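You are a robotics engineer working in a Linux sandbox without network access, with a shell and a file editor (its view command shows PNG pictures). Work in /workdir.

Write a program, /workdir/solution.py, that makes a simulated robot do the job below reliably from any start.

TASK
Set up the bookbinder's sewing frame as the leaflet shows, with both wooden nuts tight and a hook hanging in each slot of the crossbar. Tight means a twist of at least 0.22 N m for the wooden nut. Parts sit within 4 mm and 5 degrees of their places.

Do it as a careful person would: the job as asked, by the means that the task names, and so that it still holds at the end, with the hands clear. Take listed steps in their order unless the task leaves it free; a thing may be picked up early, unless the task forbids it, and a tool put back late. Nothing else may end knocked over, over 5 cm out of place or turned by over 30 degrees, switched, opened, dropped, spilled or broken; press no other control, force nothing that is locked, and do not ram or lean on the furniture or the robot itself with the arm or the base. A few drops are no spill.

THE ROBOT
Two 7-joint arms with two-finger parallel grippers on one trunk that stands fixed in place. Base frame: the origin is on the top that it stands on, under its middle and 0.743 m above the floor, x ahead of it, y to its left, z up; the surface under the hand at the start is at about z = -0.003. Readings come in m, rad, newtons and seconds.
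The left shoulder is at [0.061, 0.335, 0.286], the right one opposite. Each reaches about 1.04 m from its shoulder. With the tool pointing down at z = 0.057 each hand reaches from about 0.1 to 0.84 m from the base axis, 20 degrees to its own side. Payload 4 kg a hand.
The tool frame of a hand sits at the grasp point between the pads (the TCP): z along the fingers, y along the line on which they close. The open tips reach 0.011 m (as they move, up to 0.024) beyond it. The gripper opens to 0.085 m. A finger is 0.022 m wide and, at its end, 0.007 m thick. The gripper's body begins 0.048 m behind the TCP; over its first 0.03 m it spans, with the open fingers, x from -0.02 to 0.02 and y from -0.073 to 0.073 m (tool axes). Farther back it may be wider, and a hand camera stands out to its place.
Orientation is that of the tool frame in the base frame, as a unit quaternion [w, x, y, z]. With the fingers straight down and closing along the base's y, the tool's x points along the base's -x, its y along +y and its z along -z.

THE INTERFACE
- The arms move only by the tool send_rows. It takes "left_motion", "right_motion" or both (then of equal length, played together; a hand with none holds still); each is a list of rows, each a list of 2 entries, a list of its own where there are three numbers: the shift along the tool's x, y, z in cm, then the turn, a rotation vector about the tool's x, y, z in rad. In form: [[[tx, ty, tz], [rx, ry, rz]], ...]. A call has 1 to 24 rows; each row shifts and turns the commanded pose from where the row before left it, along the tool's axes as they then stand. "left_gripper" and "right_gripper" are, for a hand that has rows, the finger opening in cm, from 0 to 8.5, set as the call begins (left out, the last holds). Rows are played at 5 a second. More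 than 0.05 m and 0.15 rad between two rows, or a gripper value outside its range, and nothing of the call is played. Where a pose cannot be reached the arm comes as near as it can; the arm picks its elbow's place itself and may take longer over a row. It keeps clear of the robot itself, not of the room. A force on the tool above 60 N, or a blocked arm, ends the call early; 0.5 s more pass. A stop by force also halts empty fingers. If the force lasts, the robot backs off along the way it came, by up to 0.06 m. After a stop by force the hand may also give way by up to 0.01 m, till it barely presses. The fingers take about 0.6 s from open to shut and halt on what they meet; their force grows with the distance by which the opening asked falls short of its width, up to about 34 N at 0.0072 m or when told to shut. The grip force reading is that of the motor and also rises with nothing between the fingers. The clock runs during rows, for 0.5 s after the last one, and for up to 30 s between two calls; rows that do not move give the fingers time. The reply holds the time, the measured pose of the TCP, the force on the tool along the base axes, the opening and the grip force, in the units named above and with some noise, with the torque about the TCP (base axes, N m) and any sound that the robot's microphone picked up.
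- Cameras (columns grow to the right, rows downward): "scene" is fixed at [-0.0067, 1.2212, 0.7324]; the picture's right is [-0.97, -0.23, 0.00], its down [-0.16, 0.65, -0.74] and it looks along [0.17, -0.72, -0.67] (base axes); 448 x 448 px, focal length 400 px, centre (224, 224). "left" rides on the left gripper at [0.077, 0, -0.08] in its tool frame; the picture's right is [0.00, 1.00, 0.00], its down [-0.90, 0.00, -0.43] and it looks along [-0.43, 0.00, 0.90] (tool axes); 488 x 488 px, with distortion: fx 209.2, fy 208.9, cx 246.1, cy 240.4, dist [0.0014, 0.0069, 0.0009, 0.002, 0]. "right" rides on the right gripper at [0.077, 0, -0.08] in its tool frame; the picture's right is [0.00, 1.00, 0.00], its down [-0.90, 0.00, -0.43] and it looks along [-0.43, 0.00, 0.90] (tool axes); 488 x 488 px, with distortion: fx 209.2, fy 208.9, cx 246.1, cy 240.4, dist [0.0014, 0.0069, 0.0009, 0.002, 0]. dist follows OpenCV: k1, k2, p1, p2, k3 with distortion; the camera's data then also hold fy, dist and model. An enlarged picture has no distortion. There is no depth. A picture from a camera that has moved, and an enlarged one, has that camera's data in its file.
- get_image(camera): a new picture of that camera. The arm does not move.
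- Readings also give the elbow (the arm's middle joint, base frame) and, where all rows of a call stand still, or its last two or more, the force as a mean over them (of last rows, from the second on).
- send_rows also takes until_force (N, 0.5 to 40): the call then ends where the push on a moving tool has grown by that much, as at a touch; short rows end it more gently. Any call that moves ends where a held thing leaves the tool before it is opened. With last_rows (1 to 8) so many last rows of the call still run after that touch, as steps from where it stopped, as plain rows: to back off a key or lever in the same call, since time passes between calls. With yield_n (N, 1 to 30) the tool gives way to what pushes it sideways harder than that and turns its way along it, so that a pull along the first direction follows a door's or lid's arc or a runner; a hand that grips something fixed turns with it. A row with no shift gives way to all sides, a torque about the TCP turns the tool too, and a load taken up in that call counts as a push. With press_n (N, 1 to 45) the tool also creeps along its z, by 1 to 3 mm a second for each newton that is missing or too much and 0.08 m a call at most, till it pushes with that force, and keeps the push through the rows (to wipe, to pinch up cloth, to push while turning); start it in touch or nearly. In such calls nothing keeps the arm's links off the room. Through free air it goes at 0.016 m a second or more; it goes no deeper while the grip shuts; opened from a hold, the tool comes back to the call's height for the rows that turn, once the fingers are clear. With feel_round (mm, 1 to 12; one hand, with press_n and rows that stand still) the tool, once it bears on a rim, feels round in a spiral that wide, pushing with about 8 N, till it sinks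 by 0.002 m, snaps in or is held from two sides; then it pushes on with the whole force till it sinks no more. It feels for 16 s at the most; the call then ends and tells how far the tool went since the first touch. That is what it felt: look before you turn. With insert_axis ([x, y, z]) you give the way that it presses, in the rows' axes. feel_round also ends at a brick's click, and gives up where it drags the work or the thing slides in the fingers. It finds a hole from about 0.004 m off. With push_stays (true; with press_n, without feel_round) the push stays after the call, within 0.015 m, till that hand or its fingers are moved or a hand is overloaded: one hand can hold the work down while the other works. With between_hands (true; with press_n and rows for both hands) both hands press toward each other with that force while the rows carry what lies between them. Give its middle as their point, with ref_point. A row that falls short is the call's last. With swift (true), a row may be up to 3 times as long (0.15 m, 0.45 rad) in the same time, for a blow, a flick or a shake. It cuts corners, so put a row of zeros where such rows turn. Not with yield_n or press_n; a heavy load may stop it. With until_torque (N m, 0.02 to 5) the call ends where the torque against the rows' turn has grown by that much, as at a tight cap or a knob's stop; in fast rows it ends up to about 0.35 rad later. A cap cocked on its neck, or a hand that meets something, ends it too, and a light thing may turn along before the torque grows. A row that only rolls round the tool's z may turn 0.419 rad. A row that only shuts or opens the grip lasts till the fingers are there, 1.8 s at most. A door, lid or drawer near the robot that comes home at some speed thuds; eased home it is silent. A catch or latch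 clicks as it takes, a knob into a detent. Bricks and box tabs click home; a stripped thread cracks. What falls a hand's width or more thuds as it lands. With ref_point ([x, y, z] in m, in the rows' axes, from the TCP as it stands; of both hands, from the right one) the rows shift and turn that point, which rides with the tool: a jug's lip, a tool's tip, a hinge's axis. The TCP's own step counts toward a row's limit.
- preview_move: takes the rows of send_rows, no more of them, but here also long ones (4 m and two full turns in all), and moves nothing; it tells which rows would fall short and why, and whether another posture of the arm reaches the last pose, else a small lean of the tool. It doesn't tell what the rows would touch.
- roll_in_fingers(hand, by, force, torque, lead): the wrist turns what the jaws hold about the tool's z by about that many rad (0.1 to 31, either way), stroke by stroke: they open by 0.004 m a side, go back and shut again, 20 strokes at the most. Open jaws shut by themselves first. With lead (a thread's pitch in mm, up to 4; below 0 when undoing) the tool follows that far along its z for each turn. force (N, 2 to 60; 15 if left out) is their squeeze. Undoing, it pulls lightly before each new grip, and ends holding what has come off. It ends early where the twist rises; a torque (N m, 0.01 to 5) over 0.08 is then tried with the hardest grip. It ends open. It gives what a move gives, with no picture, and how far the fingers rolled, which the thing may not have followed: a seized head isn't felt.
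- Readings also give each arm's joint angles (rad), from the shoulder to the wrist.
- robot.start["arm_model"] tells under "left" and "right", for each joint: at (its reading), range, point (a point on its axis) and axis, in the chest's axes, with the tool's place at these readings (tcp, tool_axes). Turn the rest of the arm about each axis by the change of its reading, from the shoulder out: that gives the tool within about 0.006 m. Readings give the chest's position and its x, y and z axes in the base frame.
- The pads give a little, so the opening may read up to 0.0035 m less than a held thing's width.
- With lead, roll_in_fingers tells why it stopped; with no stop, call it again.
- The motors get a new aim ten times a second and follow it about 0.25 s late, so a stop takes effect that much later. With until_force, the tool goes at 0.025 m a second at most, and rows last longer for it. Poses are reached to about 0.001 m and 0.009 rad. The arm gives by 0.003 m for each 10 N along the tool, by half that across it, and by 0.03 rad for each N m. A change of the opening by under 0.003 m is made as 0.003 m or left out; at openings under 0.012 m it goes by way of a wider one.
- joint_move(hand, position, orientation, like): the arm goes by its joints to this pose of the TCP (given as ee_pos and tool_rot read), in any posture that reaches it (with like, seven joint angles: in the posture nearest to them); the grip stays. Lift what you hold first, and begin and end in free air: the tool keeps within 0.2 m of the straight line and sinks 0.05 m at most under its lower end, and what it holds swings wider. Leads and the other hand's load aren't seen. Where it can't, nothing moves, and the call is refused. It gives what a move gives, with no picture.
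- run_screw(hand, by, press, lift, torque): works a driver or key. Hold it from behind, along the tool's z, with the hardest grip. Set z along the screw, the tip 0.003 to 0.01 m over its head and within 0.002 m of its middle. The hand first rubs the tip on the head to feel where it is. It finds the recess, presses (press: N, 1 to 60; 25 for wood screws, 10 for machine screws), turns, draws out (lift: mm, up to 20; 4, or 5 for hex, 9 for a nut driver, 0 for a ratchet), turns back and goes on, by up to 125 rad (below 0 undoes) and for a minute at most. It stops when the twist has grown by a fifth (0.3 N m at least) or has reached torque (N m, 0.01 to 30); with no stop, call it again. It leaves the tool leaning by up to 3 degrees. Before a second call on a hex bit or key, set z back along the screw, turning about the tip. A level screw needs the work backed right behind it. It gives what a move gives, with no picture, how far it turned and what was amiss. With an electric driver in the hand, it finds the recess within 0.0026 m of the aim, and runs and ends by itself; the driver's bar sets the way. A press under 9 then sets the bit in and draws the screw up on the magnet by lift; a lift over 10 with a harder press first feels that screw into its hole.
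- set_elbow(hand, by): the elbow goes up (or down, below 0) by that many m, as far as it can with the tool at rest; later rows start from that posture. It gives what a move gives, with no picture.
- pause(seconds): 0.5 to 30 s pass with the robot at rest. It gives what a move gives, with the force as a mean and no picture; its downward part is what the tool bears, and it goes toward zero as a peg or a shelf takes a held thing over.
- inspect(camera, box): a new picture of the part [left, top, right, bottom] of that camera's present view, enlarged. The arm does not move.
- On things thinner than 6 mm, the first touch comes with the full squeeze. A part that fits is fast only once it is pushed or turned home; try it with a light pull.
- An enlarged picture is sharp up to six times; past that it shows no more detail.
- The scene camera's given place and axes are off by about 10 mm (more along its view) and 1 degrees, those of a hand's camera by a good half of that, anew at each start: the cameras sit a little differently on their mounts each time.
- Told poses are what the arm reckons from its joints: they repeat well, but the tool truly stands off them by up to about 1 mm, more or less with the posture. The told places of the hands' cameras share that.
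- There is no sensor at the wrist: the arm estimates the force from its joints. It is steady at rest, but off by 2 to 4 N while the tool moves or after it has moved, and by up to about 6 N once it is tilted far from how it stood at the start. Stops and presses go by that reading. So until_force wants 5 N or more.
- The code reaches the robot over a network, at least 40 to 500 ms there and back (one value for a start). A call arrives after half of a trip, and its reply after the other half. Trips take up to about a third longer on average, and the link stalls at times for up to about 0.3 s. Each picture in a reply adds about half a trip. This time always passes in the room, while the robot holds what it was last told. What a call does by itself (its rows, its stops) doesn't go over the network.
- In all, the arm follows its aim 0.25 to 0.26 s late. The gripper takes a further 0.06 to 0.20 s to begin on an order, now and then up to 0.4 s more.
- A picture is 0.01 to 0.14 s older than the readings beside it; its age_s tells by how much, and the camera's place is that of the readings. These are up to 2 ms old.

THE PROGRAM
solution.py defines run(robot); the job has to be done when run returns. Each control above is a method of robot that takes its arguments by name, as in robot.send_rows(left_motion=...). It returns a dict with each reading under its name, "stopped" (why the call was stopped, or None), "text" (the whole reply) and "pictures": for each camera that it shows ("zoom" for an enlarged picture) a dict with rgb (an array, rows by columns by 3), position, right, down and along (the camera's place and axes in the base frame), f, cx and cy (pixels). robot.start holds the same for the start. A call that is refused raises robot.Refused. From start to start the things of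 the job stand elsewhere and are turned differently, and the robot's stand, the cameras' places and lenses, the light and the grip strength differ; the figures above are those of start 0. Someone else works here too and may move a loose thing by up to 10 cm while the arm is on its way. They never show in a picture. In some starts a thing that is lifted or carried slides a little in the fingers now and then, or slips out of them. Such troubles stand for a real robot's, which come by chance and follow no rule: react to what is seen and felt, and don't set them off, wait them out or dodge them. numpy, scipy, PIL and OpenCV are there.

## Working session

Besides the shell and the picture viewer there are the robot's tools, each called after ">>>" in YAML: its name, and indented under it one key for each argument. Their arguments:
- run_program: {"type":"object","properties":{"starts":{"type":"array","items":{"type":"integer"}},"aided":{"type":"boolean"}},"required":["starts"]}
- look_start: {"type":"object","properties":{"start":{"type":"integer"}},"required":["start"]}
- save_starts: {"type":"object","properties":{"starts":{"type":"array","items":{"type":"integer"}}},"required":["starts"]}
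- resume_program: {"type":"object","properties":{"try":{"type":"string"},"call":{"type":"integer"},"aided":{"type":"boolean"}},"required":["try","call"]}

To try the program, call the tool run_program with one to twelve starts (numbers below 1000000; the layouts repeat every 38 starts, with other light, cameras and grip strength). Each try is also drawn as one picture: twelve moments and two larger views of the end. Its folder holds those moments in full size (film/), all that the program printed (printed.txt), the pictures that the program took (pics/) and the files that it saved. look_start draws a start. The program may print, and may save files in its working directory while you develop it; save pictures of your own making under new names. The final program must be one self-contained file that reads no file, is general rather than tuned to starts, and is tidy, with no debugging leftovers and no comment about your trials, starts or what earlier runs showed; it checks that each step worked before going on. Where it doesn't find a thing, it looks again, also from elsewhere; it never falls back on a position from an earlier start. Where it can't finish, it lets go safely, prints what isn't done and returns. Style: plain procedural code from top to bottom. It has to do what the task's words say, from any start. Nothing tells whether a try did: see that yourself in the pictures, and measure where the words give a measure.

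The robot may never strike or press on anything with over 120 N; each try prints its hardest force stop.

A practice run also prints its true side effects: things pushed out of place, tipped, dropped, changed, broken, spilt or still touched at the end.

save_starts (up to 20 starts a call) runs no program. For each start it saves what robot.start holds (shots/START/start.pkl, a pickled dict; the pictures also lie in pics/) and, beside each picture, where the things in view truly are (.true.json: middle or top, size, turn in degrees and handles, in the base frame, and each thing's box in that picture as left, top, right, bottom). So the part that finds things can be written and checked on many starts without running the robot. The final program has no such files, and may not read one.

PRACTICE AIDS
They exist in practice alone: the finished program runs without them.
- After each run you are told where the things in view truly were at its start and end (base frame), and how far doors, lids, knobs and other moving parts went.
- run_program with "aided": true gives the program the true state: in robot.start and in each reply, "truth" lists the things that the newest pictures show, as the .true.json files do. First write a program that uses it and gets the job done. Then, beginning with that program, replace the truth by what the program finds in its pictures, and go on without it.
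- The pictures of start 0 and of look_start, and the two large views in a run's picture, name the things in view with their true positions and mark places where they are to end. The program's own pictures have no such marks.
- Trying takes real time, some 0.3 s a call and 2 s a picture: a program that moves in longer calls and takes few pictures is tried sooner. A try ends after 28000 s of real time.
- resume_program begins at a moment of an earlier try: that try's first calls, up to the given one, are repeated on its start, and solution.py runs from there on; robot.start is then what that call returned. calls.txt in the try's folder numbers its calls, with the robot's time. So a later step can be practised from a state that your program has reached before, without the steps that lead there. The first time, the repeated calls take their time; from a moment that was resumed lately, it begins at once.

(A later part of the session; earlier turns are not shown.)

```bash
cd /workdir; cat src/b_see.py src/c_parts.py
```

```text
# ---------------------------------------------------------------- pictures

def new_picture(hand, data):
    told = shift(*data["position"])
    told[:3, :3] = Rotation.from_matrix(np.column_stack([data["right"], data["down"], data["along"]])).as_matrix()
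    log = np.log(np.asarray(data["rgb"], np.float32) + 12)
    picture = SimpleNamespace(
        hand=hand, told=told, pose=told @ job.mount[hand], log=log, grey=log.mean(2), size=log.shape[0],
        focal=np.array([data["f"], data.get("fy", data["f"])]), centre=np.array([data["cx"], data["cy"]]) - 0.5,
        distortion=data.get("dist", [0] * 5), fingers=moved(tool_now(hand), finger_balls(opening_now(hand))))
    mask_fingers(picture)
    return picture


def mask_fingers(picture):
    """Marks the pixels that look past the fingers."""
    pixels = (np.arange(picture.size // 4) * 4 + 1.5)
    rays = unit(np.c_[(grid(pixels, pixels)[:, ::-1] - picture.centre) / picture.focal, np.ones(len(pixels) ** 2)])
    balls = moved(inv(picture.pose), picture.fingers)
    hit = norm(np.cross(rays[:, None], balls[:, :3]), axis=-1) < balls[:, 3] + 0.002
    free = (~hit.any(1)).reshape(len(pixels), -1).astype(np.uint8)
    picture.free = np.pad(cv2.resize(free, (picture.size,) * 2)[3:-3, 3:-3], 3)


def snap(hand):
    return new_picture(hand, job.robot.get_image(camera=hand)["pictures"][hand])


def look(hand, balls):
    """A picture and an enlargement of each of these balls (x, y, z, radius), taken once the arm has settled."""
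    job.reading = job.robot.pause(seconds=0.5)
    pictures = [snap(hand)]
    for ball in balls:
        wide = pictures[0]
        half = np.clip(wide.focal[0] * ball[3] / max(apply(inv(wide.pose), ball[None, :3])[0, 2], 0.02), wide.size / 12, wide.size / 3)
        middle = np.clip(project(wide, ball[:3]), half, wide.size - half)
        reply = job.robot.inspect(camera=hand, box=np.r_[middle - half, middle + half].round().astype(int).tolist())
        pictures.append(new_picture(hand, reply["pictures"]["zoom"]))
    return pictures


def project(picture, points):
    local = (points - picture.pose[:3, 3]) @ picture.pose[:3, :3]
    x, y = np.moveaxis(local[..., :2] / np.maximum(local[..., 2:], 1e-3), -1, 0)
    k1, k2, p1, p2, k3 = picture.distortion
    r = np.minimum(x * x + y * y, 4)
    gain = 1 + r * (k1 + r * (k2 + r * k3))
    bent = np.stack([x * gain + 2 * p1 * x * y + p2 * (r + 2 * x * x), y * gain + 2 * p2 * x * y + p1 * (r + 2 * y * y)], -1)
    return np.clip(bent * picture.focal + picture.centre, -9999, 9999).astype(np.float32)


def sample(image, pixels):
    """The image's values at pixels, of any shape; zero outside it."""
    flat = pixels.reshape(-1, 2)
    padded = np.pad(flat, ((0, 512 - len(flat) % 512), (0, 0))).reshape(-1, 512, 2)
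    values = cv2.remap(image, padded, None, cv2.INTER_LINEAR).reshape(-1, *image.shape[2:])
    return values[:len(flat)].reshape(pixels.shape[:-1] + image.shape[2:])


def plane(xs, ys, z):
    return np.stack(np.broadcast_arrays(xs[:, None], ys, z), -1)


def texture(picture, points):
    """The fine detail that the picture shows at a 2-D array of points, and where it shows them."""
    pixels = project(picture, points)
    grey = cv2.GaussianBlur(cv2.remap(picture.grey, pixels, None, cv2.INTER_LINEAR, borderMode=cv2.BORDER_REPLICATE), (0, 0), 0.7)
    free = cv2.erode(sample(picture.free, pixels), np.ones((7, 7)))
    return np.clip(128 + 350 * (grey - cv2.GaussianBlur(grey, (0, 0), 5)), 0, 255).astype(np.uint8), free


def calibrate(hand, pictures):
    """Finds how the camera sits on the hand: rays to the same feature from two pictures have to meet."""
    middle, span = np.mean([picture.told[:2, 3] for picture in pictures], 0), np.arange(-0.7, 0.7, 0.002)
    sift = cv2.SIFT_create(1200, contrastThreshold=0.02, enable_precise_upscale=True)
    features = []
    for picture in pictures:
        keys, looks = sift.detectAndCompute(*texture(picture, plane(middle[0] + span, middle[1] + span, 0.0)))
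        if len(keys) > 10:
            spots = np.array([[*(middle + span[0] + 0.002 * np.array(key.pt[::-1])), 0] for key in keys])
            features.append((picture.told, spots, unit(apply(inv(picture.pose), spots)), looks))
    pairs = []
    for i, (pose_a, spots_a, rays_a, looks_a) in enumerate(features):
        for pose_b, spots_b, rays_b, looks_b in features[:i]:
            if norm(pose_a[:3, 3] - pose_b[:3, 3]) > 0.03:
                pairs += [(pose_a, pose_b, rays_a[best.queryIdx], rays_b[best.trainIdx])
                          for best, second in cv2.BFMatcher().knnMatch(looks_a, looks_b, k=2)
                          if best.distance < 0.75 * second.distance
                          and norm(spots_a[best.queryIdx] - spots_b[best.trainIdx]) < 0.08]
    if len(pairs) < 60:
        raise Trouble(f"the {hand} camera sees too little to be calibrated")
    poses_a, poses_b, rays_a, rays_b = map(np.array, zip(*pairs))

    def misses(step, tolerance):
        a, b = poses_a @ motion(step), poses_b @ motion(step)
        base = unit(b[:, :3, 3] - a[:, :3, 3])
        ray_a, ray_b = np.einsum("nij,nj->ni", a[:, :3, :3], rays_a), np.einsum("nij,nj->ni", b[:, :3, :3], rays_b)
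        spread = np.hypot(norm(np.cross(base, ray_a), axis=1), norm(np.cross(base, ray_b), axis=1))
        return np.r_[(np.cross(ray_a, ray_b) * base).sum(1) / spread / tolerance, step / 0.02]

    step = np.zeros(6)
    for tolerance in (0.005, 0.001):
        step = least_squares(misses, step, args=(tolerance,), loss="cauchy", x_scale=0.01).x
    job.mount[hand] = motion(step)
    for picture in pictures:
        picture.pose = picture.told @ job.mount[hand]
        mask_fingers(picture)


# ---------------------------------------------------------------- the map of the table

def stereo(first, second, focal=200, half=300):
    """The points that two pictures agree on."""
    base = second.pose[:3, 3] - first.pose[:3, 3]
    across = unit(base)
    down = unit(across * across[2] - [0, 0, 1])
    span = np.arange(-half, half) / focal
    rays = down + span[:, None, None] * np.cross(down, across) + span[:, None] * across
    (left, left_free), (right, right_free) = (texture(p, p.pose[:3, 3] + rays) for p in (first, second))
    most = 16 * int(focal * norm(base) / 0.15 / 16 + 1)
    matcher = cv2.StereoSGBM_create(0, most, 7, P1=400, P2=2500, disp12MaxDiff=1, uniquenessRatio=15,
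                                    speckleWindowSize=150, speckleRange=1)
    disparity = matcher.compute(*(np.pad(np.where(free, image, 128), ((0, 0), (most, 0)), constant_values=128)
                                  for image, free in ((left, left_free), (right, right_free))))[:, most:] / 16
    rows, columns = np.indices(disparity.shape)
    partners = np.dstack([columns - disparity, rows]).astype(np.float32)
    a, b = left - np.float32(128), sample(right, partners) - np.float32(128)
    likeness = cv2.blur(a * b, (9, 9)) / np.sqrt(cv2.blur(a * a, (9, 9)) * cv2.blur(b * b, (9, 9)) + 1)
    good = (disparity > 3) & (left_free > 0) & (sample(right_free, partners) > 0) & (likeness > 0.6)
    return first.pose[:3, 3] + rays[good] * (focal * norm(base) / disparity[good, None])


def add_to_map(picture):
    """Pairs a picture with its nearest forerunners and notes the voxels that they show."""
    apart = [norm(picture.pose[:2, 3] - other.pose[:2, 3]) for other in job.pictures]
    arms = np.vstack([arm_balls(hand, joints_now(hand), WIDE_OPEN, load_balls(hand)) for hand in SIDE] + [TRUNK_BALLS])
    depth = np.full((picture.size // 4,) * 2, 9, np.float32)
    for k in [k for k in np.argsort(apart) if 0.06 < apart[k] < 0.24][:3]:
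        points = stereo(picture, job.pictures[k])
        column, row = (project(picture, points) / 4).astype(int).T
        np.minimum.at(depth, (row, column), norm(points - picture.pose[:3, 3], axis=1))
        voxels = np.unique(np.round(points / VOXEL).astype(np.int16), axis=0)
        on_robot = (norm(voxels[:, None] * VOXEL - arms[:, :3], axis=-1) < arms[:, 3] + 0.035).any(1)
        job.votes.append(voxels[~on_robot])
    picture.depth = cv2.erode(depth % 9, np.ones((2, 2)))
    job.pictures.append(picture)


def rebuild_map():
    """A voxel counts if two pairs saw it and few pictures saw through it; the room ends where the table does."""
    voxels, votes = np.unique(np.vstack(job.votes), axis=0, return_counts=True)
    points, votes = voxels[votes > 1] * VOXEL, votes[votes > 1]
    seen_through = sum(sample(picture.depth, project(picture, points) / 4 - 0.5)
                       > norm(points - picture.pose[:3, 3], axis=1) + 0.04 for picture in job.pictures)
    points = points[seen_through < votes / 2]
    points = points[cKDTree(points).query(points, 8)[0][:, -1] < 0.025]
    on_part = cKDTree(np.vstack(job.erased)).query(points)[0] < 0.036
    points = points[~on_part | (points[:, 2] < job.table + 0.012)]
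    height = points[:, 2] - job.table
    job.cloud = points
    level = np.median(height[cKDTree(points[:, :2]).query(points[:, :2], 25)[1]], 1)
    job.obstacles = cKDTree(points[(height > 0.045) | (np.minimum(height, level) > 0.018)])
    job.ground = cKDTree(points[(np.abs(height) < 0.016) & (level < 0.018), :2])
    job.room = ConvexHull(np.vstack([job.known_free, job.ground.data])).equations


def first_look(hand):
    """Rolls and tilts the hand above where it starts, which calibrates its camera and begins the map."""
    azimuth, radius = polar(hand, job.aim[hand])
    radius, way = min(radius, 0.48), np.sign(-joints_now(hand)[6])
    views = [(0, roll * way, 0) for roll in (2.4, 1.2, 0, -1.2, -2.4)]
    views += [(-0.09, -2.1 * way, -0.45), (-0.06, -1.57 * way, -0.3), (-0.1, -1.0 * way, 0.45), (-0.12, -1.57 * way, 0)]
    pictures = []
    for nearer, roll, tilt in views:
        swing(hand, posture(hand, station(hand, azimuth, radius + nearer, SURVEY_HEIGHT, roll, tilt)))
        pictures.append(snap(hand))
    calibrate(hand, pictures)
    for picture in pictures:
        add_to_map(picture)
    rebuild_map()


def sweep(hand, spot, reach):
    """Takes pictures from high above every free stretch of the table within reach of spot."""
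    roll = np.copysign(1.57 - 0.6 * (job.surveys % 3), -joints_now(hand)[6])
    poses = np.array([station(hand, azimuth, radius, SURVEY_HEIGHT, roll)
                      for radius in (0.3, 0.44, 0.56) for azimuth in np.arange(-0.9, 1.7, 0.07 / radius)])
    while len(poses):
        eyes = apply(poses, np.array([[0.077, 0, -0.08]]))[:, 0, :2]
        fresh = cKDTree([(9, 9)] + [picture.pose[:2, 3] for picture in job.pictures]).query(eyes)[0] > 0.12
        wanted = fresh & (job.ground.query(eyes)[0] < 0.12) & (norm(eyes - spot, axis=1) < reach)
        wanted &= crowding(hand, posture(hand, poses), WIDE_OPEN, 0.09, both_arms=False) < 0.3
        if not wanted.any():
            break
        k = np.where(wanted, norm(poses[:, :3, 3] - job.aim[hand][:3, 3], axis=1), np.inf).argmin()
        park(OTHER[hand])
        if find_way(hand, poses[k]):
            travel(hand, poses[k])
            add_to_map(snap(hand))
            rebuild_map()
        poses = np.delete(poses, k, 0)


def survey(spot=(0, 0), reach=9.0):
    """Maps the table within reach of spot anew; the first time, the cameras are calibrated too."""
    if job.surveys:
        job.votes, job.pictures = [np.round(job.cloud / VOXEL).astype(np.int16)] * 4, []
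        job.erased = [np.zeros((0, 3))] + [part_balls(part)[:, :3] for part in job.parts]
    else:
        for hand in SIDE:
            slide(hand, shift(z=SURVEY_HEIGHT - job.aim[hand][2, 3]) @ job.aim[hand], 0.04)
        for hand in SIDE:
            first_look(hand)
    for hand in sorted(SIDE, key=lambda hand: norm(job.aim[hand][:2, 3] - spot)) if job.surveys else SIDE:
        sweep(hand, spot, reach)
    job.surveys += 1


def begin(robot):
    job.robot, job.reading = robot, robot.start
    job.aim = {hand: tool_now(hand) for hand in SIDE}
    job.mount = {hand: np.eye(4) for hand in SIDE}
    job.held = {hand: None for hand in SIDE}
    job.parts, job.pictures, job.votes, job.erased = [], [], [], [np.zeros((0, 3))]
    job.table, job.scale, job.surveys, job.troubles = 0.0, 1.0, 0, 0
    job.bed, job.seats, job.doubts, job.lost_at = None, [], [], None
    job.parked = {hand: False for hand in SIDE}
    around = turn("z", np.arange(8) * np.pi / 4)[:, :2, 0]
    job.known_free = np.vstack([job.aim[hand][:2, 3] + 0.15 * around for hand in SIDE]
                               + [SHOULDER[hand][:2] + [-0.15, 0] + 0.3 * around for hand in SIDE])


# ---------------------------------------------------------------- the parts' shapes, at their nominal size

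def line(start, end, radius=0.0):
    """Edge points (position, direction, radius); with a radius, the edge is one flank of a rod."""
    start, way = np.array(start, float), np.subtract(end, start)
    count = int(np.clip(norm(way) / 0.003, 3, 8) + norm(way) / 0.02)
    spots = start + way * np.linspace(0.12, 0.88, count)[:, None]
    return np.c_[spots, np.tile([*unit(way), radius], (count, 1))]


def rod(radius, bottom, top):
    return np.vstack([line((0, 0, bottom), (0, 0, top), side * radius) for side in (1, -1)])


def ring(radius, z, x=0.0, count=24):
    axes = turn("z", np.arange(count) * 2 * np.pi / count)
    return np.c_[radius * axes[:, :3, 0] + [x, 0, z], axes[:, :3, 1], np.zeros(count)]


def oblong(half_x, half_y, z, x=0.0, y=0.0):
    corners = [(x + i * half_x, y + j * half_y, z) for i, j in ((1, 1), (-1, 1), (-1, -1), (1, -1))]
    return np.vstack([line(corners[k - 1], corners[k]) for k in range(4)])


def bow(radius, z, wire):
    """Both flanks of the lower half of a wire ring in the x-z plane."""
    axes = turn("y", np.linspace(0.2, np.pi - 0.2, 9))
    return np.vstack([np.c_[radius * axes[:, :3, 0] + [0, 0, z], axes[:, :3, 2], np.full(9, side * wire)]
                      for side in (1, -1)])


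POST_X, SLOT_X = (-0.135, 0.135), (-0.063, 0.0, 0.063)
PITCH = 0.002
BED_HEIGHT, TENON, SHOULDER_HEIGHT, UPRIGHT_HEIGHT, BAR_HEIGHT, STAND_HEIGHT = 0.034, 0.026, 0.177, 0.2125, 0.02, 0.076

# Origins: the middle of the bed's slot, on its top; the underside of a hook's knob; else the middle of the underside.
EDGES = {
    "bed": np.vstack([oblong(0.1695, 0.0945, -0.0015, y=-0.049), oblong(0.104, 0.0037, -0.001)]
                     + [oblong(0.0102, 0.0102, -0.0012, x) for x in POST_X]),
    "upright": np.vstack([rod(0.012, 0.04, 0.164), rod(0.007, 0.178, 0.2), ring(0.017, TENON), ring(0.017, 0.034),
                          ring(0.016, 0.17), ring(0.016, SHOULDER_HEIGHT)]),
    "tenon": np.vstack([oblong(0.0097, 0.0097, 0)]
                       + [line((x, y, 0), (x, y, 0.02)) for x, y in grid([-0.0097, 0.0097], [-0.0097, 0.0097])]),
    "crossbar": np.vstack([oblong(0.16, 0.017, BAR_HEIGHT)] + [ring(0.0078, BAR_HEIGHT, x, 12) for x in POST_X]
                          + [oblong(0.0126, 0.0036, BAR_HEIGHT, x) for x in SLOT_X]),
    "nut": np.vstack([ring(0.02, 0), ring(0.02, 0.019), ring(0.0155, 0.025), rod(0.02, 0, 0.019)]),
    "hook": np.vstack([ring(0.01, 0), ring(0.01, 0.016), rod(0.01, 0, 0.016)]),
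    "rail": np.vstack([line((-0.035, y, 0), (0.035, y, 0)) for y in (-0.017, 0.017)]),
    "wire": np.vstack([rod(0.00175, -0.032, -0.002), bow(0.0078, -0.0425, 0.00175)]),
}
# Solid pieces on a part's z axis: bottom, top, half length, half width (0 for a round piece).
SOLIDS = {
    "bed": [],
    "upright": [(0, TENON, 0.0097, 0.0097), (TENON, 0.034, 0.017, 0), (0.034, 0.17, 0.012, 0),
                (0.17, SHOULDER_HEIGHT, 0.016, 0), (SHOULDER_HEIGHT, UPRIGHT_HEIGHT, 0.007, 0)],
    "crossbar": [(0, BAR_HEIGHT, 0.16, 0.017)],
    "nut": [(0, 0.019, 0.02, 0), (0.019, 0.025, 0.0155, 0)],
    "hook": [(0, 0.016, 0.01, 0)],
}
BALLS = {
    "bed": np.zeros((0, 4)),
    "upright": np.array([[0, 0, z, 0.016] for z in np.linspace(0.016, 0.176, 9)] + [[0, 0, 0.204, 0.009]]),
    "crossbar": np.array([[x, 0, 0.01, 0.018] for x in np.linspace(-0.145, 0.145, 15)]),
    "nut": np.array([[0, 0, 0.01, 0.02]]),
    "hook": np.array([[0, 0, z, 0.011] for z in (0.007, -0.018, -0.042)]),
}


def sized(pose):
    """A pose that is given at the nominal size, at the size of this kit."""
    return pose * [1, 1, 1, 0] + shift(*np.moveaxis(pose[..., :3, 3] * job.scale, -1, 0)) * [0, 0, 0, 1]


def stands(pose):
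    return pose[2, 2] > 0.7


def new_part(kind, pose):
    return SimpleNamespace(kind=kind, pose=pose, home=pose, in_hand=None, width=None, seat=None, tight=False)


def part_balls(part):
    return moved(part.pose, BALLS[part.kind] * job.scale)


def inside(part, points, slack):
    x, y, z = np.moveaxis(np.abs(apply(inv(part.pose), points) / job.scale + [0, 0, 1]) - [0, 0, 1], -1, 0)
    result = np.zeros(points.shape[:-1], bool)
    for bottom, top, length, width in SOLIDS[part.kind]:
        across = np.maximum(x - length, y - width) if width else np.hypot(x, y) - length
        result |= np.maximum(across, np.maximum(bottom - z, z - top)) < slack
    return result


# ---------------------------------------------------------------- measuring a part

def outline(picture, pose, edges):
    """Where edges lie as seen from a picture: points, their directions, the ways across them and a pixel's size."""
    centres = apply(pose, edges[:, :3] * job.scale)
    along = edges[:, 3:6] @ np.swapaxes(pose[..., :3, :3], -1, -2)
    sight = centres - picture.pose[:3, 3]
    across = unit(np.cross(along, sight))
    pixel = np.abs(sight @ picture.pose[:3, 2])[..., None] / picture.focal[0]
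    return centres + across * edges[:, 6:] * job.scale, along, across, pixel


def in_sight(picture, part, points):
    rays = points[:, None] + unit(picture.pose[:3, 3] - points)[:, None] * np.geomspace(0.001, 0.25, 120)[:, None]
    free = (sample(picture.free, project(picture, points)) > 0) & ~inside(part, rays, -0.0002).any(1)
    for other in job.parts:
        if other is not part and norm(other.pose[:3, 3] - part.pose[:3, 3]) < 0.4:
            free &= ~inside(other, rays[:, 25:], 0.001).any(1)
    return free


def fit(part, pictures, leeway, reaches, names):
    """Moves a part until its edges lie on those in the pictures; returns the share of them that is there.

    leeway holds how far it may be off: three shifts and three turns in the base frame, a turn about its own
    axis, and its size. Edges are sought within each of reaches in turn; names picks them from EDGES.
    """
    edges, leeway = np.vstack([EDGES[name] for name in names]), np.array(leeway)
    offsets, travelled = np.linspace(-2, 2, 65), np.zeros(8)
    slope = cv2.getGaussianKernel(13, 2)[:, 0] * np.arange(-6, 7) / 0.8
    for reach in reaches:
        strengths, rates = [np.zeros((0, len(offsets)))], [np.zeros((0, 8))]
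        for picture in pictures:
            seen = in_sight(picture, part, outline(picture, part.pose, edges)[0])
            points, along, across, pixel = outline(picture, part.pose, edges[seen])
            width = np.maximum(reach, 2.5 * pixel)
            patch = (points[:, None, None] + (across * width)[:, None, None] * offsets[:, None, None]
                     + (along * np.maximum(pixel, 0.0002))[:, None, None] * np.arange(-2, 3)[:, None])
            profiles = sample(picture.log, project(picture, patch)).mean(2)
            strengths.append((correlate1d(profiles, slope, axis=1, mode="nearest") ** 2).sum(-1))
            arms = points - part.pose[:3, 3]
            levers = np.cross(arms, across)
            rates.append(np.c_[across, levers, levers @ part.pose[:3, 2], (arms * across).sum(1)] * leeway / width)
        strength, rate = np.vstack(strengths), np.vstack(rates)
        if len(rate) < 12:
            return 0.0
        strength /= strength.max(1, keepdims=True) + 0.002
        step = np.zeros(8)
        for blur in np.geomspace(1, 0.35, 12):
            weights = strength * np.exp(-0.5 * ((offsets - (rate @ step)[:, None]) / blur) ** 2)
            weight = weights.sum(1) + 1e-9
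            step = np.linalg.solve(rate.T * weight @ rate / weight.mean() + np.eye(8) * blur**2,
                                   rate.T @ (weights @ offsets) / weight.mean() - travelled * blur**2)
        travelled += step
        origin = shift(*part.pose[:3, 3])
        part.pose = origin @ motion(step * leeway) @ inv(origin) @ part.pose @ turn("z", step[6] * leeway[6])
        job.scale *= 1 + step[7] * leeway[7]
    near = np.abs(offsets - (rate @ step)[:, None]) < 0.3
    return float(((strength * near).max(1) > 0.4).mean())
```

```bash
cd /workdir; cat src/d_find.py src/e_plan.py
```

```text
# ---------------------------------------------------------------- finding a part

def overhead(points):
    """Log colours relative to the table at a level 2-D array of points, blended from the pictures above them."""
    ground = np.c_[job.ground.data, np.full(job.ground.n, job.table)]
    total, weights = np.zeros(points.shape), 1e-9
    for picture in job.pictures:
        pixels = project(picture, ground[norm(ground[:, :2] - picture.pose[:2, 3], axis=1) < 0.45])
        table = sample(picture.log, pixels)[sample(picture.free, pixels) > 0]
        if len(table):
            pixels = project(picture, points)
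            weight = (sample(picture.free, pixels) * unit(picture.pose[:3, 3] - points)[..., 2] ** 12)[..., None]
            total, weights = total + (sample(picture.log, pixels) - np.median(table, 0)) * weight, weights + weight
    return (total / weights).astype(np.float32)


def new_chart(height):
    """The table from above: its colours at this height, how high things rise, and where it is bare."""
    corner = job.ground.mins
    points = plane(*(np.arange(low, high, CELL) for low, high in zip(corner, job.ground.maxes)), job.table + height)
    colours, relief = overhead(points), np.full(points.shape[:2], -1, np.float32)
    cells = np.clip((job.cloud[:, :2] - corner) / CELL, 0, np.array(relief.shape) - 1).astype(int)
    np.maximum.at(relief, tuple(cells.T), job.cloud[:, 2] - job.table)
    bare = ((job.ground.query(points[..., :2], distance_upper_bound=0.012)[0] < 1)
            & (np.ptp(cv2.blur(colours, (5, 5)), axis=-1) < 0.2) & (np.abs(colours[..., 1]) < 0.5))
    return SimpleNamespace(corner=corner, colours=colours, relief=cv2.dilate(relief, np.ones((13, 13))), bare=np.float32(bare))


def look_up(chart, image, spots, places):
    """What an image of the chart shows at places that are given relative to level poses."""
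    points = apply(spots, np.pad(places * job.scale, ((0, 0), (0, 1))))[..., :2]
    return sample(image, np.float32((points - chart.corner) / CELL)[..., ::-1])


def circle(radius, count):
    return radius * turn("z", np.arange(count) * 2 * np.pi / count)[:, :2, 0]


# Weights of red, green and blue; places seen from above that are dark in that mix; places that are light.
MARKS = {
    "bed": ([0.4, 0.4, 0.2], grid([-0.135, -0.085, -0.04, 0, 0.04, 0.085, 0.135], [0]),
            np.vstack([grid([-0.135, -0.08, 0, 0.08, 0.135], [-0.02, 0.02]), grid([-0.156, -0.115, 0.115, 0.156], [0])])),
    "crossbar": ([0.4, 0.4, 0.2], grid(POST_X + SLOT_X, [0]),
                 np.vstack([grid(SLOT_X, [-0.01, 0.01]), grid([-0.1, -0.032, 0.032, 0.1], [0])])),
    "nut": ([-0.6, 1.4, 0], np.vstack([[0, 0], circle(0.013, 8)]), circle(0.031, 16)),
    "hook": ([-0.5, -0.5, 1], np.vstack([[0, 0], circle(0.005, 4)]), circle(0.018, 10)),
}
BESIDE = grid([-0.035, 0, 0.035], [-0.035, 0.035])


def marked_spots(chart, kind):
    """Level poses on the table, scored by how well the part's dark and light marks show there."""
    mix, dark, light = MARKS[kind]
    image = chart.colours @ np.float32(mix)
    smooth = cv2.GaussianBlur(image, (0, 0), 5 if kind == "nut" else 2.5)
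    pits = np.argwhere((smooth == cv2.erode(smooth, np.ones((5, 5)))) & (smooth < cv2.blur(image, (31, 31)) - 0.06))
    seeds = shift(*(chart.corner + CELL * (pits[:, None] + grid([-1, 0, 1], [-1, 0, 1])).reshape(-1, 2)).T, job.table)
    variants = turns(1 if kind in ("nut", "hook") else 520) @ shift(-dark[0, 0] * job.scale)
    scores = [np.sort(look_up(chart, image, seeds @ variant, light), 1)[:, len(light) // 8]
              - look_up(chart, image, seeds @ variant, dark).max(1) for variant in variants]
    return seeds @ variants[np.argmax(scores, 0)], np.max(scores, 0)


def places_as_high(chart, low, high):
    cells = 2 * np.argwhere((chart.relief[::2, ::2] > low) & (chart.relief[::2, ::2] < high))
    return shift(*(chart.corner + CELL * cells).T, job.table)


def standing_spots(chart, kind):
    """Level poses on the table, scored for a standing upright: clear edges on both flanks of a plain body."""
    spots = places_as_high(chart, 0.03, 0.4)
    edges = np.array([[0, 0, z, 0, 0, 1, 0] for z in np.linspace(0.05, 0.155, 6)])
    total, count = np.zeros(len(spots)), np.zeros(len(spots))
    for picture in job.pictures:
        seen = (sample(picture.free, project(picture, apply(spots, edges[[0, -1], :3]))) > 0).all(1)
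        centres, _, across, pixel = outline(picture, spots[seen], edges)
        offsets = 0.012 * job.scale * np.array([-1, -1, -0.3, 0.3, 1, 1]) + pixel * [-1.3, 1.3, 0, 0, -1.3, 1.3]
        colours = sample(picture.log, project(picture, centres[:, :, None] + across[:, :, None] * offsets[..., None]))
        left, right = (np.sort(norm(colours[:, :, k] - colours[:, :, k + 1], axis=-1), 1)[:, 1:4].mean(1) for k in (0, 4))
        mottle = norm(np.diff(colours[:, :, 2:4].mean(2), 2, axis=1), axis=-1).mean(1)
        total[seen] += np.sqrt(np.minimum(left, 0.3) * np.minimum(right, 0.3)) - 0.5 * mottle
        count += seen
    return spots, 3 * total / (count + 2)


def lying_spots(chart, kind):
    """Level poses on the table, scored for a lying upright: edges along its body and its pin, and none beyond."""
    spots, variants = places_as_high(chart, 0.018, 0.05), turns(90)
    edge = np.minimum(norm(cv2.morphologyEx(chart.colours, cv2.MORPH_GRADIENT, np.ones((3, 3))), axis=-1), 0.4)
    flanks = np.vstack([grid(np.linspace(-0.055, 0.055, 5), [-0.012, 0.012]), grid([0.097], [-0.007, 0.007])])
    plain = np.vstack([grid([-0.04, 0, 0.04], [0]), grid([-0.125, 0.135], [-0.012, 0.012])])
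    scores = [np.sort(look_up(chart, edge, spots @ variant, flanks), 1)[:, :6].mean(1)
              - np.median(look_up(chart, edge, spots @ variant, plain), 1) for variant in variants]
    return spots @ variants[np.argmax(scores, 0)], 2 * np.max(scores, 0)


def turns(count, span=2 * np.pi):
    return turn("z", np.arange(count) * span / count)


def new_rest(search, pose, top, tries=turns(1), edges=()):
    """A way to rest: how to search, the pose over a spot, the height, what the spot leaves open, more edges."""
    return SimpleNamespace(search=search, pose=pose, top=top, tries=tries, edges=edges)


LYING = turn("y", np.pi / 2)
RESTS = {
    "bed": [new_rest(marked_spots, shift(z=BED_HEIGHT), BED_HEIGHT, turns(2))],
    "crossbar": [new_rest(marked_spots, shift(), BAR_HEIGHT)],
    "upright": [new_rest(standing_spots, shift(), UPRIGHT_HEIGHT),
                new_rest(lying_spots, shift(-0.1, 0, 0.0165) @ LYING, 0.02, shift(np.array([-0.012, 0, 0.012])))],
    "nut": [new_rest(marked_spots, shift(), 0.022)],
    "hook": [new_rest(marked_spots, shift(z=STAND_HEIGHT), STAND_HEIGHT + 0.013, turns(8, np.pi), ["rail"])],
}


COUNT = {"crossbar": 1, "upright": 2, "nut": 2, "hook": 3}


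def peaks(poses, scores, count):
    chosen = []
    while len(chosen) < count and scores.max(initial=0) > 0:
        chosen.append((poses[scores.argmax()], scores.max()))
        scores = np.where(norm(poses[:, :2, 3] - chosen[-1][0][:2, 3], axis=1) < 0.025, 0, scores)
    return chosen


def best_fit(part, poses, pictures, leeway, reaches, names):
    """Fits a part from each of these poses, keeps the best fit and returns its support."""
    results = []
    for part.pose in poses:
        results.append((fit(part, pictures, leeway, reaches, names), part.pose))
    support, part.pose = max(results, key=lambda result: result[0])
    return support


def views_of(pose):
    """The map's nearest pictures that show this place."""
    pictures = [p for p in job.pictures if sample(p.free, project(p, pose[None, :3, 3]))[0]]
    return sorted(pictures, key=lambda picture: norm(picture.pose[:2, 3] - pose[:2, 3]))[:8]


def candidates(kind, count):
    """What may be parts of this kind in the map's pictures, with a merit for each; best first."""
    found = []
    for rest in RESTS[kind]:
        chart = new_chart(rest.top * job.scale if rest.top < 0.1 else 0)
        spots, scores = rest.search(chart, kind)
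        rise = look_up(chart, chart.relief, spots, np.zeros((1, 2)))[:, 0]
        likely = 1 + (np.abs(rise - rest.top * job.scale) < 0.025 + 0.12 * rest.top)
        if kind in ("nut", "upright"):
            likely = likely * (0.25 + 0.75 * look_up(chart, chart.bare, spots, BESIDE).mean(1))
        for spot, score in peaks(spots, scores * likely / 2, count):
            part = new_part(kind, spot @ sized(rest.pose))
            support = best_fit(part, spot @ sized(rest.tries @ rest.pose), views_of(part.pose),
                               [0.005, 0.005, 0.002, 0, 0, 0.1, 0, 0], (0.01, 0.006, 0.003), (kind, *rest.edges))
            found.append((support + min(score, 0.4), part))
    return sorted(found, key=lambda entry: -entry[0])


def find_bed():
    """Finds the bed, and with it the size of the kit and the height of the table."""
    found = []
    for size in (0.93, 0.975, 1.025, 1.07):
        job.scale = size
        for _, bed in candidates("bed", 2):
            job.scale = size
            support = fit(bed, views_of(bed.pose), [0.005, 0.005, 0.005, 0, 0, 0.03, 0, 0.03], (0.008, 0.004, 0.003), ["bed"])
            found.append((support, job.scale, bed))
    support, job.scale, bed = max(found, key=lambda entry: entry[0], default=(0, 1.0, None))
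    if support < 0.8:
        raise Trouble("the bed is not to be seen")
    job.bed, job.table = bed, bed.pose[2, 3] - BED_HEIGHT * job.scale
    rebuild_map()


def take_stock():
    """Finds the parts that are not known; each then is an obstacle by its own shape, no longer by the map."""
    for kind, count in COUNT.items():
        if len(parts_of(kind)) < count:
            ranked = [(merit - 0.25 * sum(norm(part.pose[:3, 3] - spot) < 0.015 for spot in job.doubts), part)
                      for merit, part in candidates(kind, count + 5)]
            for merit, part in sorted(ranked, key=lambda entry: -entry[0]):
                centres = part_balls(part)[:, :3]
                known = cKDTree(np.vstack([TRUNK_BALLS, *map(part_balls, job.parts)])[:, :3]).query(centres)[0].min() < 0.018
                if merit > 0.75 and not known and len(parts_of(kind)) < count:
                    job.parts.append(part)
                    job.erased.append(centres)
            rebuild_map()


def parts_of(kind):
    return [part for part in job.parts if part.kind == kind]


# ---------------------------------------------------------------- planning a move

WIDTH = {"crossbar": 0.034, "nut": 0.04, "hook": 0.02}
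ENTRY = {"upright": TENON, "crossbar": UPRIGHT_HEIGHT - SHOULDER_HEIGHT, "nut": 0.0155, "hook": 0.052}
SYMMETRY = {"upright": 4, "crossbar": 2, "nut": 12, "hook": 2}
BEST_TILT = {"upright": -0.45, "crossbar": 0.0, "nut": 0.0, "hook": 0.0}


def tilt_of(tools):
    return np.arctan2(tools[..., 2, 0], -tools[..., 2, 2])


def grip_width(kind, pose):
    return job.scale * WIDTH.get(kind, 0.014 if stands(pose) else 0.024)


def tool_over(place, width, yaw, tilt):
    """The tool pose that holds something of this width with the finger tips just clear of the place under it."""
    height = 0.003 + PAD * np.cos(tilt) + 0.011 * np.abs(np.sin(tilt))
    return shift(*place[:2], place[2] + height) @ downward(yaw, tilt) @ shift(z=PAD - tip_length(width))


def grasps(kind, pose):
    """Tool poses that take a part as it rests, and a cost for each."""
    axis = pose[:3, 0 if stands(pose) else 2]
    count = 24 if stands(pose) and kind in ("upright", "nut") else 2
    yaws, tilts = grid(np.arctan2(axis[1], axis[0]) + np.arange(count) * 2 * np.pi / count,
                       np.arange(-5, 6) * 0.15 if stands(pose) else np.arange(-6, 7) * 0.15).T
    if kind == "crossbar":
        places = [((x, 0, 0), 30 * abs(x)) for x in (0, -0.03, 0.03, -0.06, 0.06)]
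    elif kind == "upright":
        places = [((0, 0, SHOULDER_HEIGHT if stands(pose) else 0.135), 0)]
    else:
        places = [((0, 0, 0 if stands(pose) else 0.008), 0)]
    tools, costs = [], []
    for place, cost in places:
        x, y, z = apply(pose, np.array([place]) * job.scale)[0]
        tools.append(tool_over((x, y, z if stands(pose) else job.table), grip_width(kind, pose), yaws, tilts))
        costs.append(cost + 0 * tilts)
    return np.vstack(tools), np.hstack(costs)


def reach_cost(hand, tools, width, part, rise=HOVER):
    """What it costs to come down on these tool poses with the fingers open."""
    joints = posture(hand, np.stack([tools, shift(z=rise) @ tools]))
    cost = crowding(hand, joints, min(width + SPARE, WIDE_OPEN), 0.04, skip=[part], both_arms=False).sum(0)
    return np.where(np.abs(joints[0] - joints[1]).max(-1) < 1.0, cost, np.inf)


def place_cost(hand, tools, width, part):
    cost = np.full(tools.shape[:-2], np.inf)
    fair = np.abs(tilt_of(tools)) < 0.93
    cost[fair] = (reach_cost(hand, tools[fair], width, part, HOVER + ENTRY[part.kind])
                  + 3 * np.abs(tilt_of(tools[fair]) - BEST_TILT[part.kind]))
    return cost


def plan_move(part, pose, goals):
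    """The cheapest way to take a part from pose to one of goals: its cost, the hand and the grasp."""
    picks, costs = grasps(part.kind, pose)
    width, options = grip_width(part.kind, pose), []
    for hand in SIDE:
        effort = 0.1 * np.minimum(norm(posture(hand, shift(z=HOVER) @ picks) - joints_now(hand), axis=-1), 3)
        total = costs + effort + reach_cost(hand, picks, width, part)
        fair = np.isfinite(total)
        total[fair] += place_cost(hand, goals[:, None] @ inv(pose) @ picks[fair], width, part).min(0)
        options.append((total.min(), hand, picks[total.argmin()]))
    return min(options, key=lambda option: option[0])


def goals_of(seat):
    """The poses in which a part fills this seat."""
    return (np.eye(4) if seat.base is None else seat.base.pose) @ seat.pose @ turns(seat.symmetry)


def new_seat(kind, base, pose):
    return SimpleNamespace(kind=kind, base=base, pose=pose, symmetry=SYMMETRY[kind], entry=ENTRY[kind] * job.scale)


def plan_for(part, seat):
    """The cost of taking a part to a seat, from where it rests or as it is held."""
    for hand in SIDE:
        if job.held[hand] is part:
            return place_cost(hand, goals_of(seat) @ inv(part.in_hand), part.width, part).min()
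    return plan_move(part, part.pose, goals_of(seat))[0]


def spare_seat(part, seat):
    """A free place on the table where the part can be set down to be gripped in a way that reaches the seat."""
    random = np.random.default_rng(job.troubles)
    spots = shift(*random.choice(job.ground.data, 1500).T) @ turn("z", random.uniform(0, 2 * np.pi, 1500))
    poses = spots @ shift(*-part.home[:2, 3]) @ part.home
    centres = apply(poses, BALLS[part.kind][:, :3] * job.scale)[..., :2]
    things = np.vstack([job.obstacles.data, TRUNK_BALLS[:, :3]] + [part_balls(other)[:, :3] for other in job.parts])
    free = ((cKDTree(things[:, :2]).query(centres)[0].min(1) > 0.07)
            & (job.ground.query(centres[:, :, None] + circle(0.05, 6))[0].max((1, 2)) < 0.015))
    spares = [SimpleNamespace(kind=part.kind, base=None, pose=pose, symmetry=1, entry=0.0) for pose in poses[free][:60]]
    costs = [plan_for(part, spare) + plan_move(part, spare.pose, goals_of(seat))[0] for spare in spares]
    if np.isinf(min(costs, default=np.inf)):
        raise Trouble(f"no grasp takes the {part.kind} to its place")
    return spares[np.argmin(costs)]


def plan_turning(nut):
    """The hand and the tool poses, a tenth of a rad apart, of a long and free stroke that tightens the nut."""
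    place, width, options = goals_of(nut.seat)[0, :3, 3], grip_width("nut", nut.pose), []
    for hand in SIDE:
        for tilt in np.arange(-4, 5) * 0.15:
            yaws = np.arange(0, -9.5, -0.1)
            tools = tool_over(place, width, yaws, tilt + 0 * yaws)
            jumps = np.abs(np.diff(posture(hand, tools), axis=0)).max(-1) > 0.4
            costs = np.where(jumps, np.inf, reach_cost(hand, tools[:-1], width, nut))
            for count in (32, 24, 16, 8):
                worst = np.lib.stride_tricks.sliding_window_view(costs, count).max(1)
                options.append((worst.min() + 3 * abs(tilt) + 30 / count, hand, tools[worst.argmin():][:count]))
    cost, hand, stroke = min(options, key=lambda option: option[0])
    if np.isinf(cost):
        raise Trouble("no hand can turn the nut")
    return hand, stroke
```

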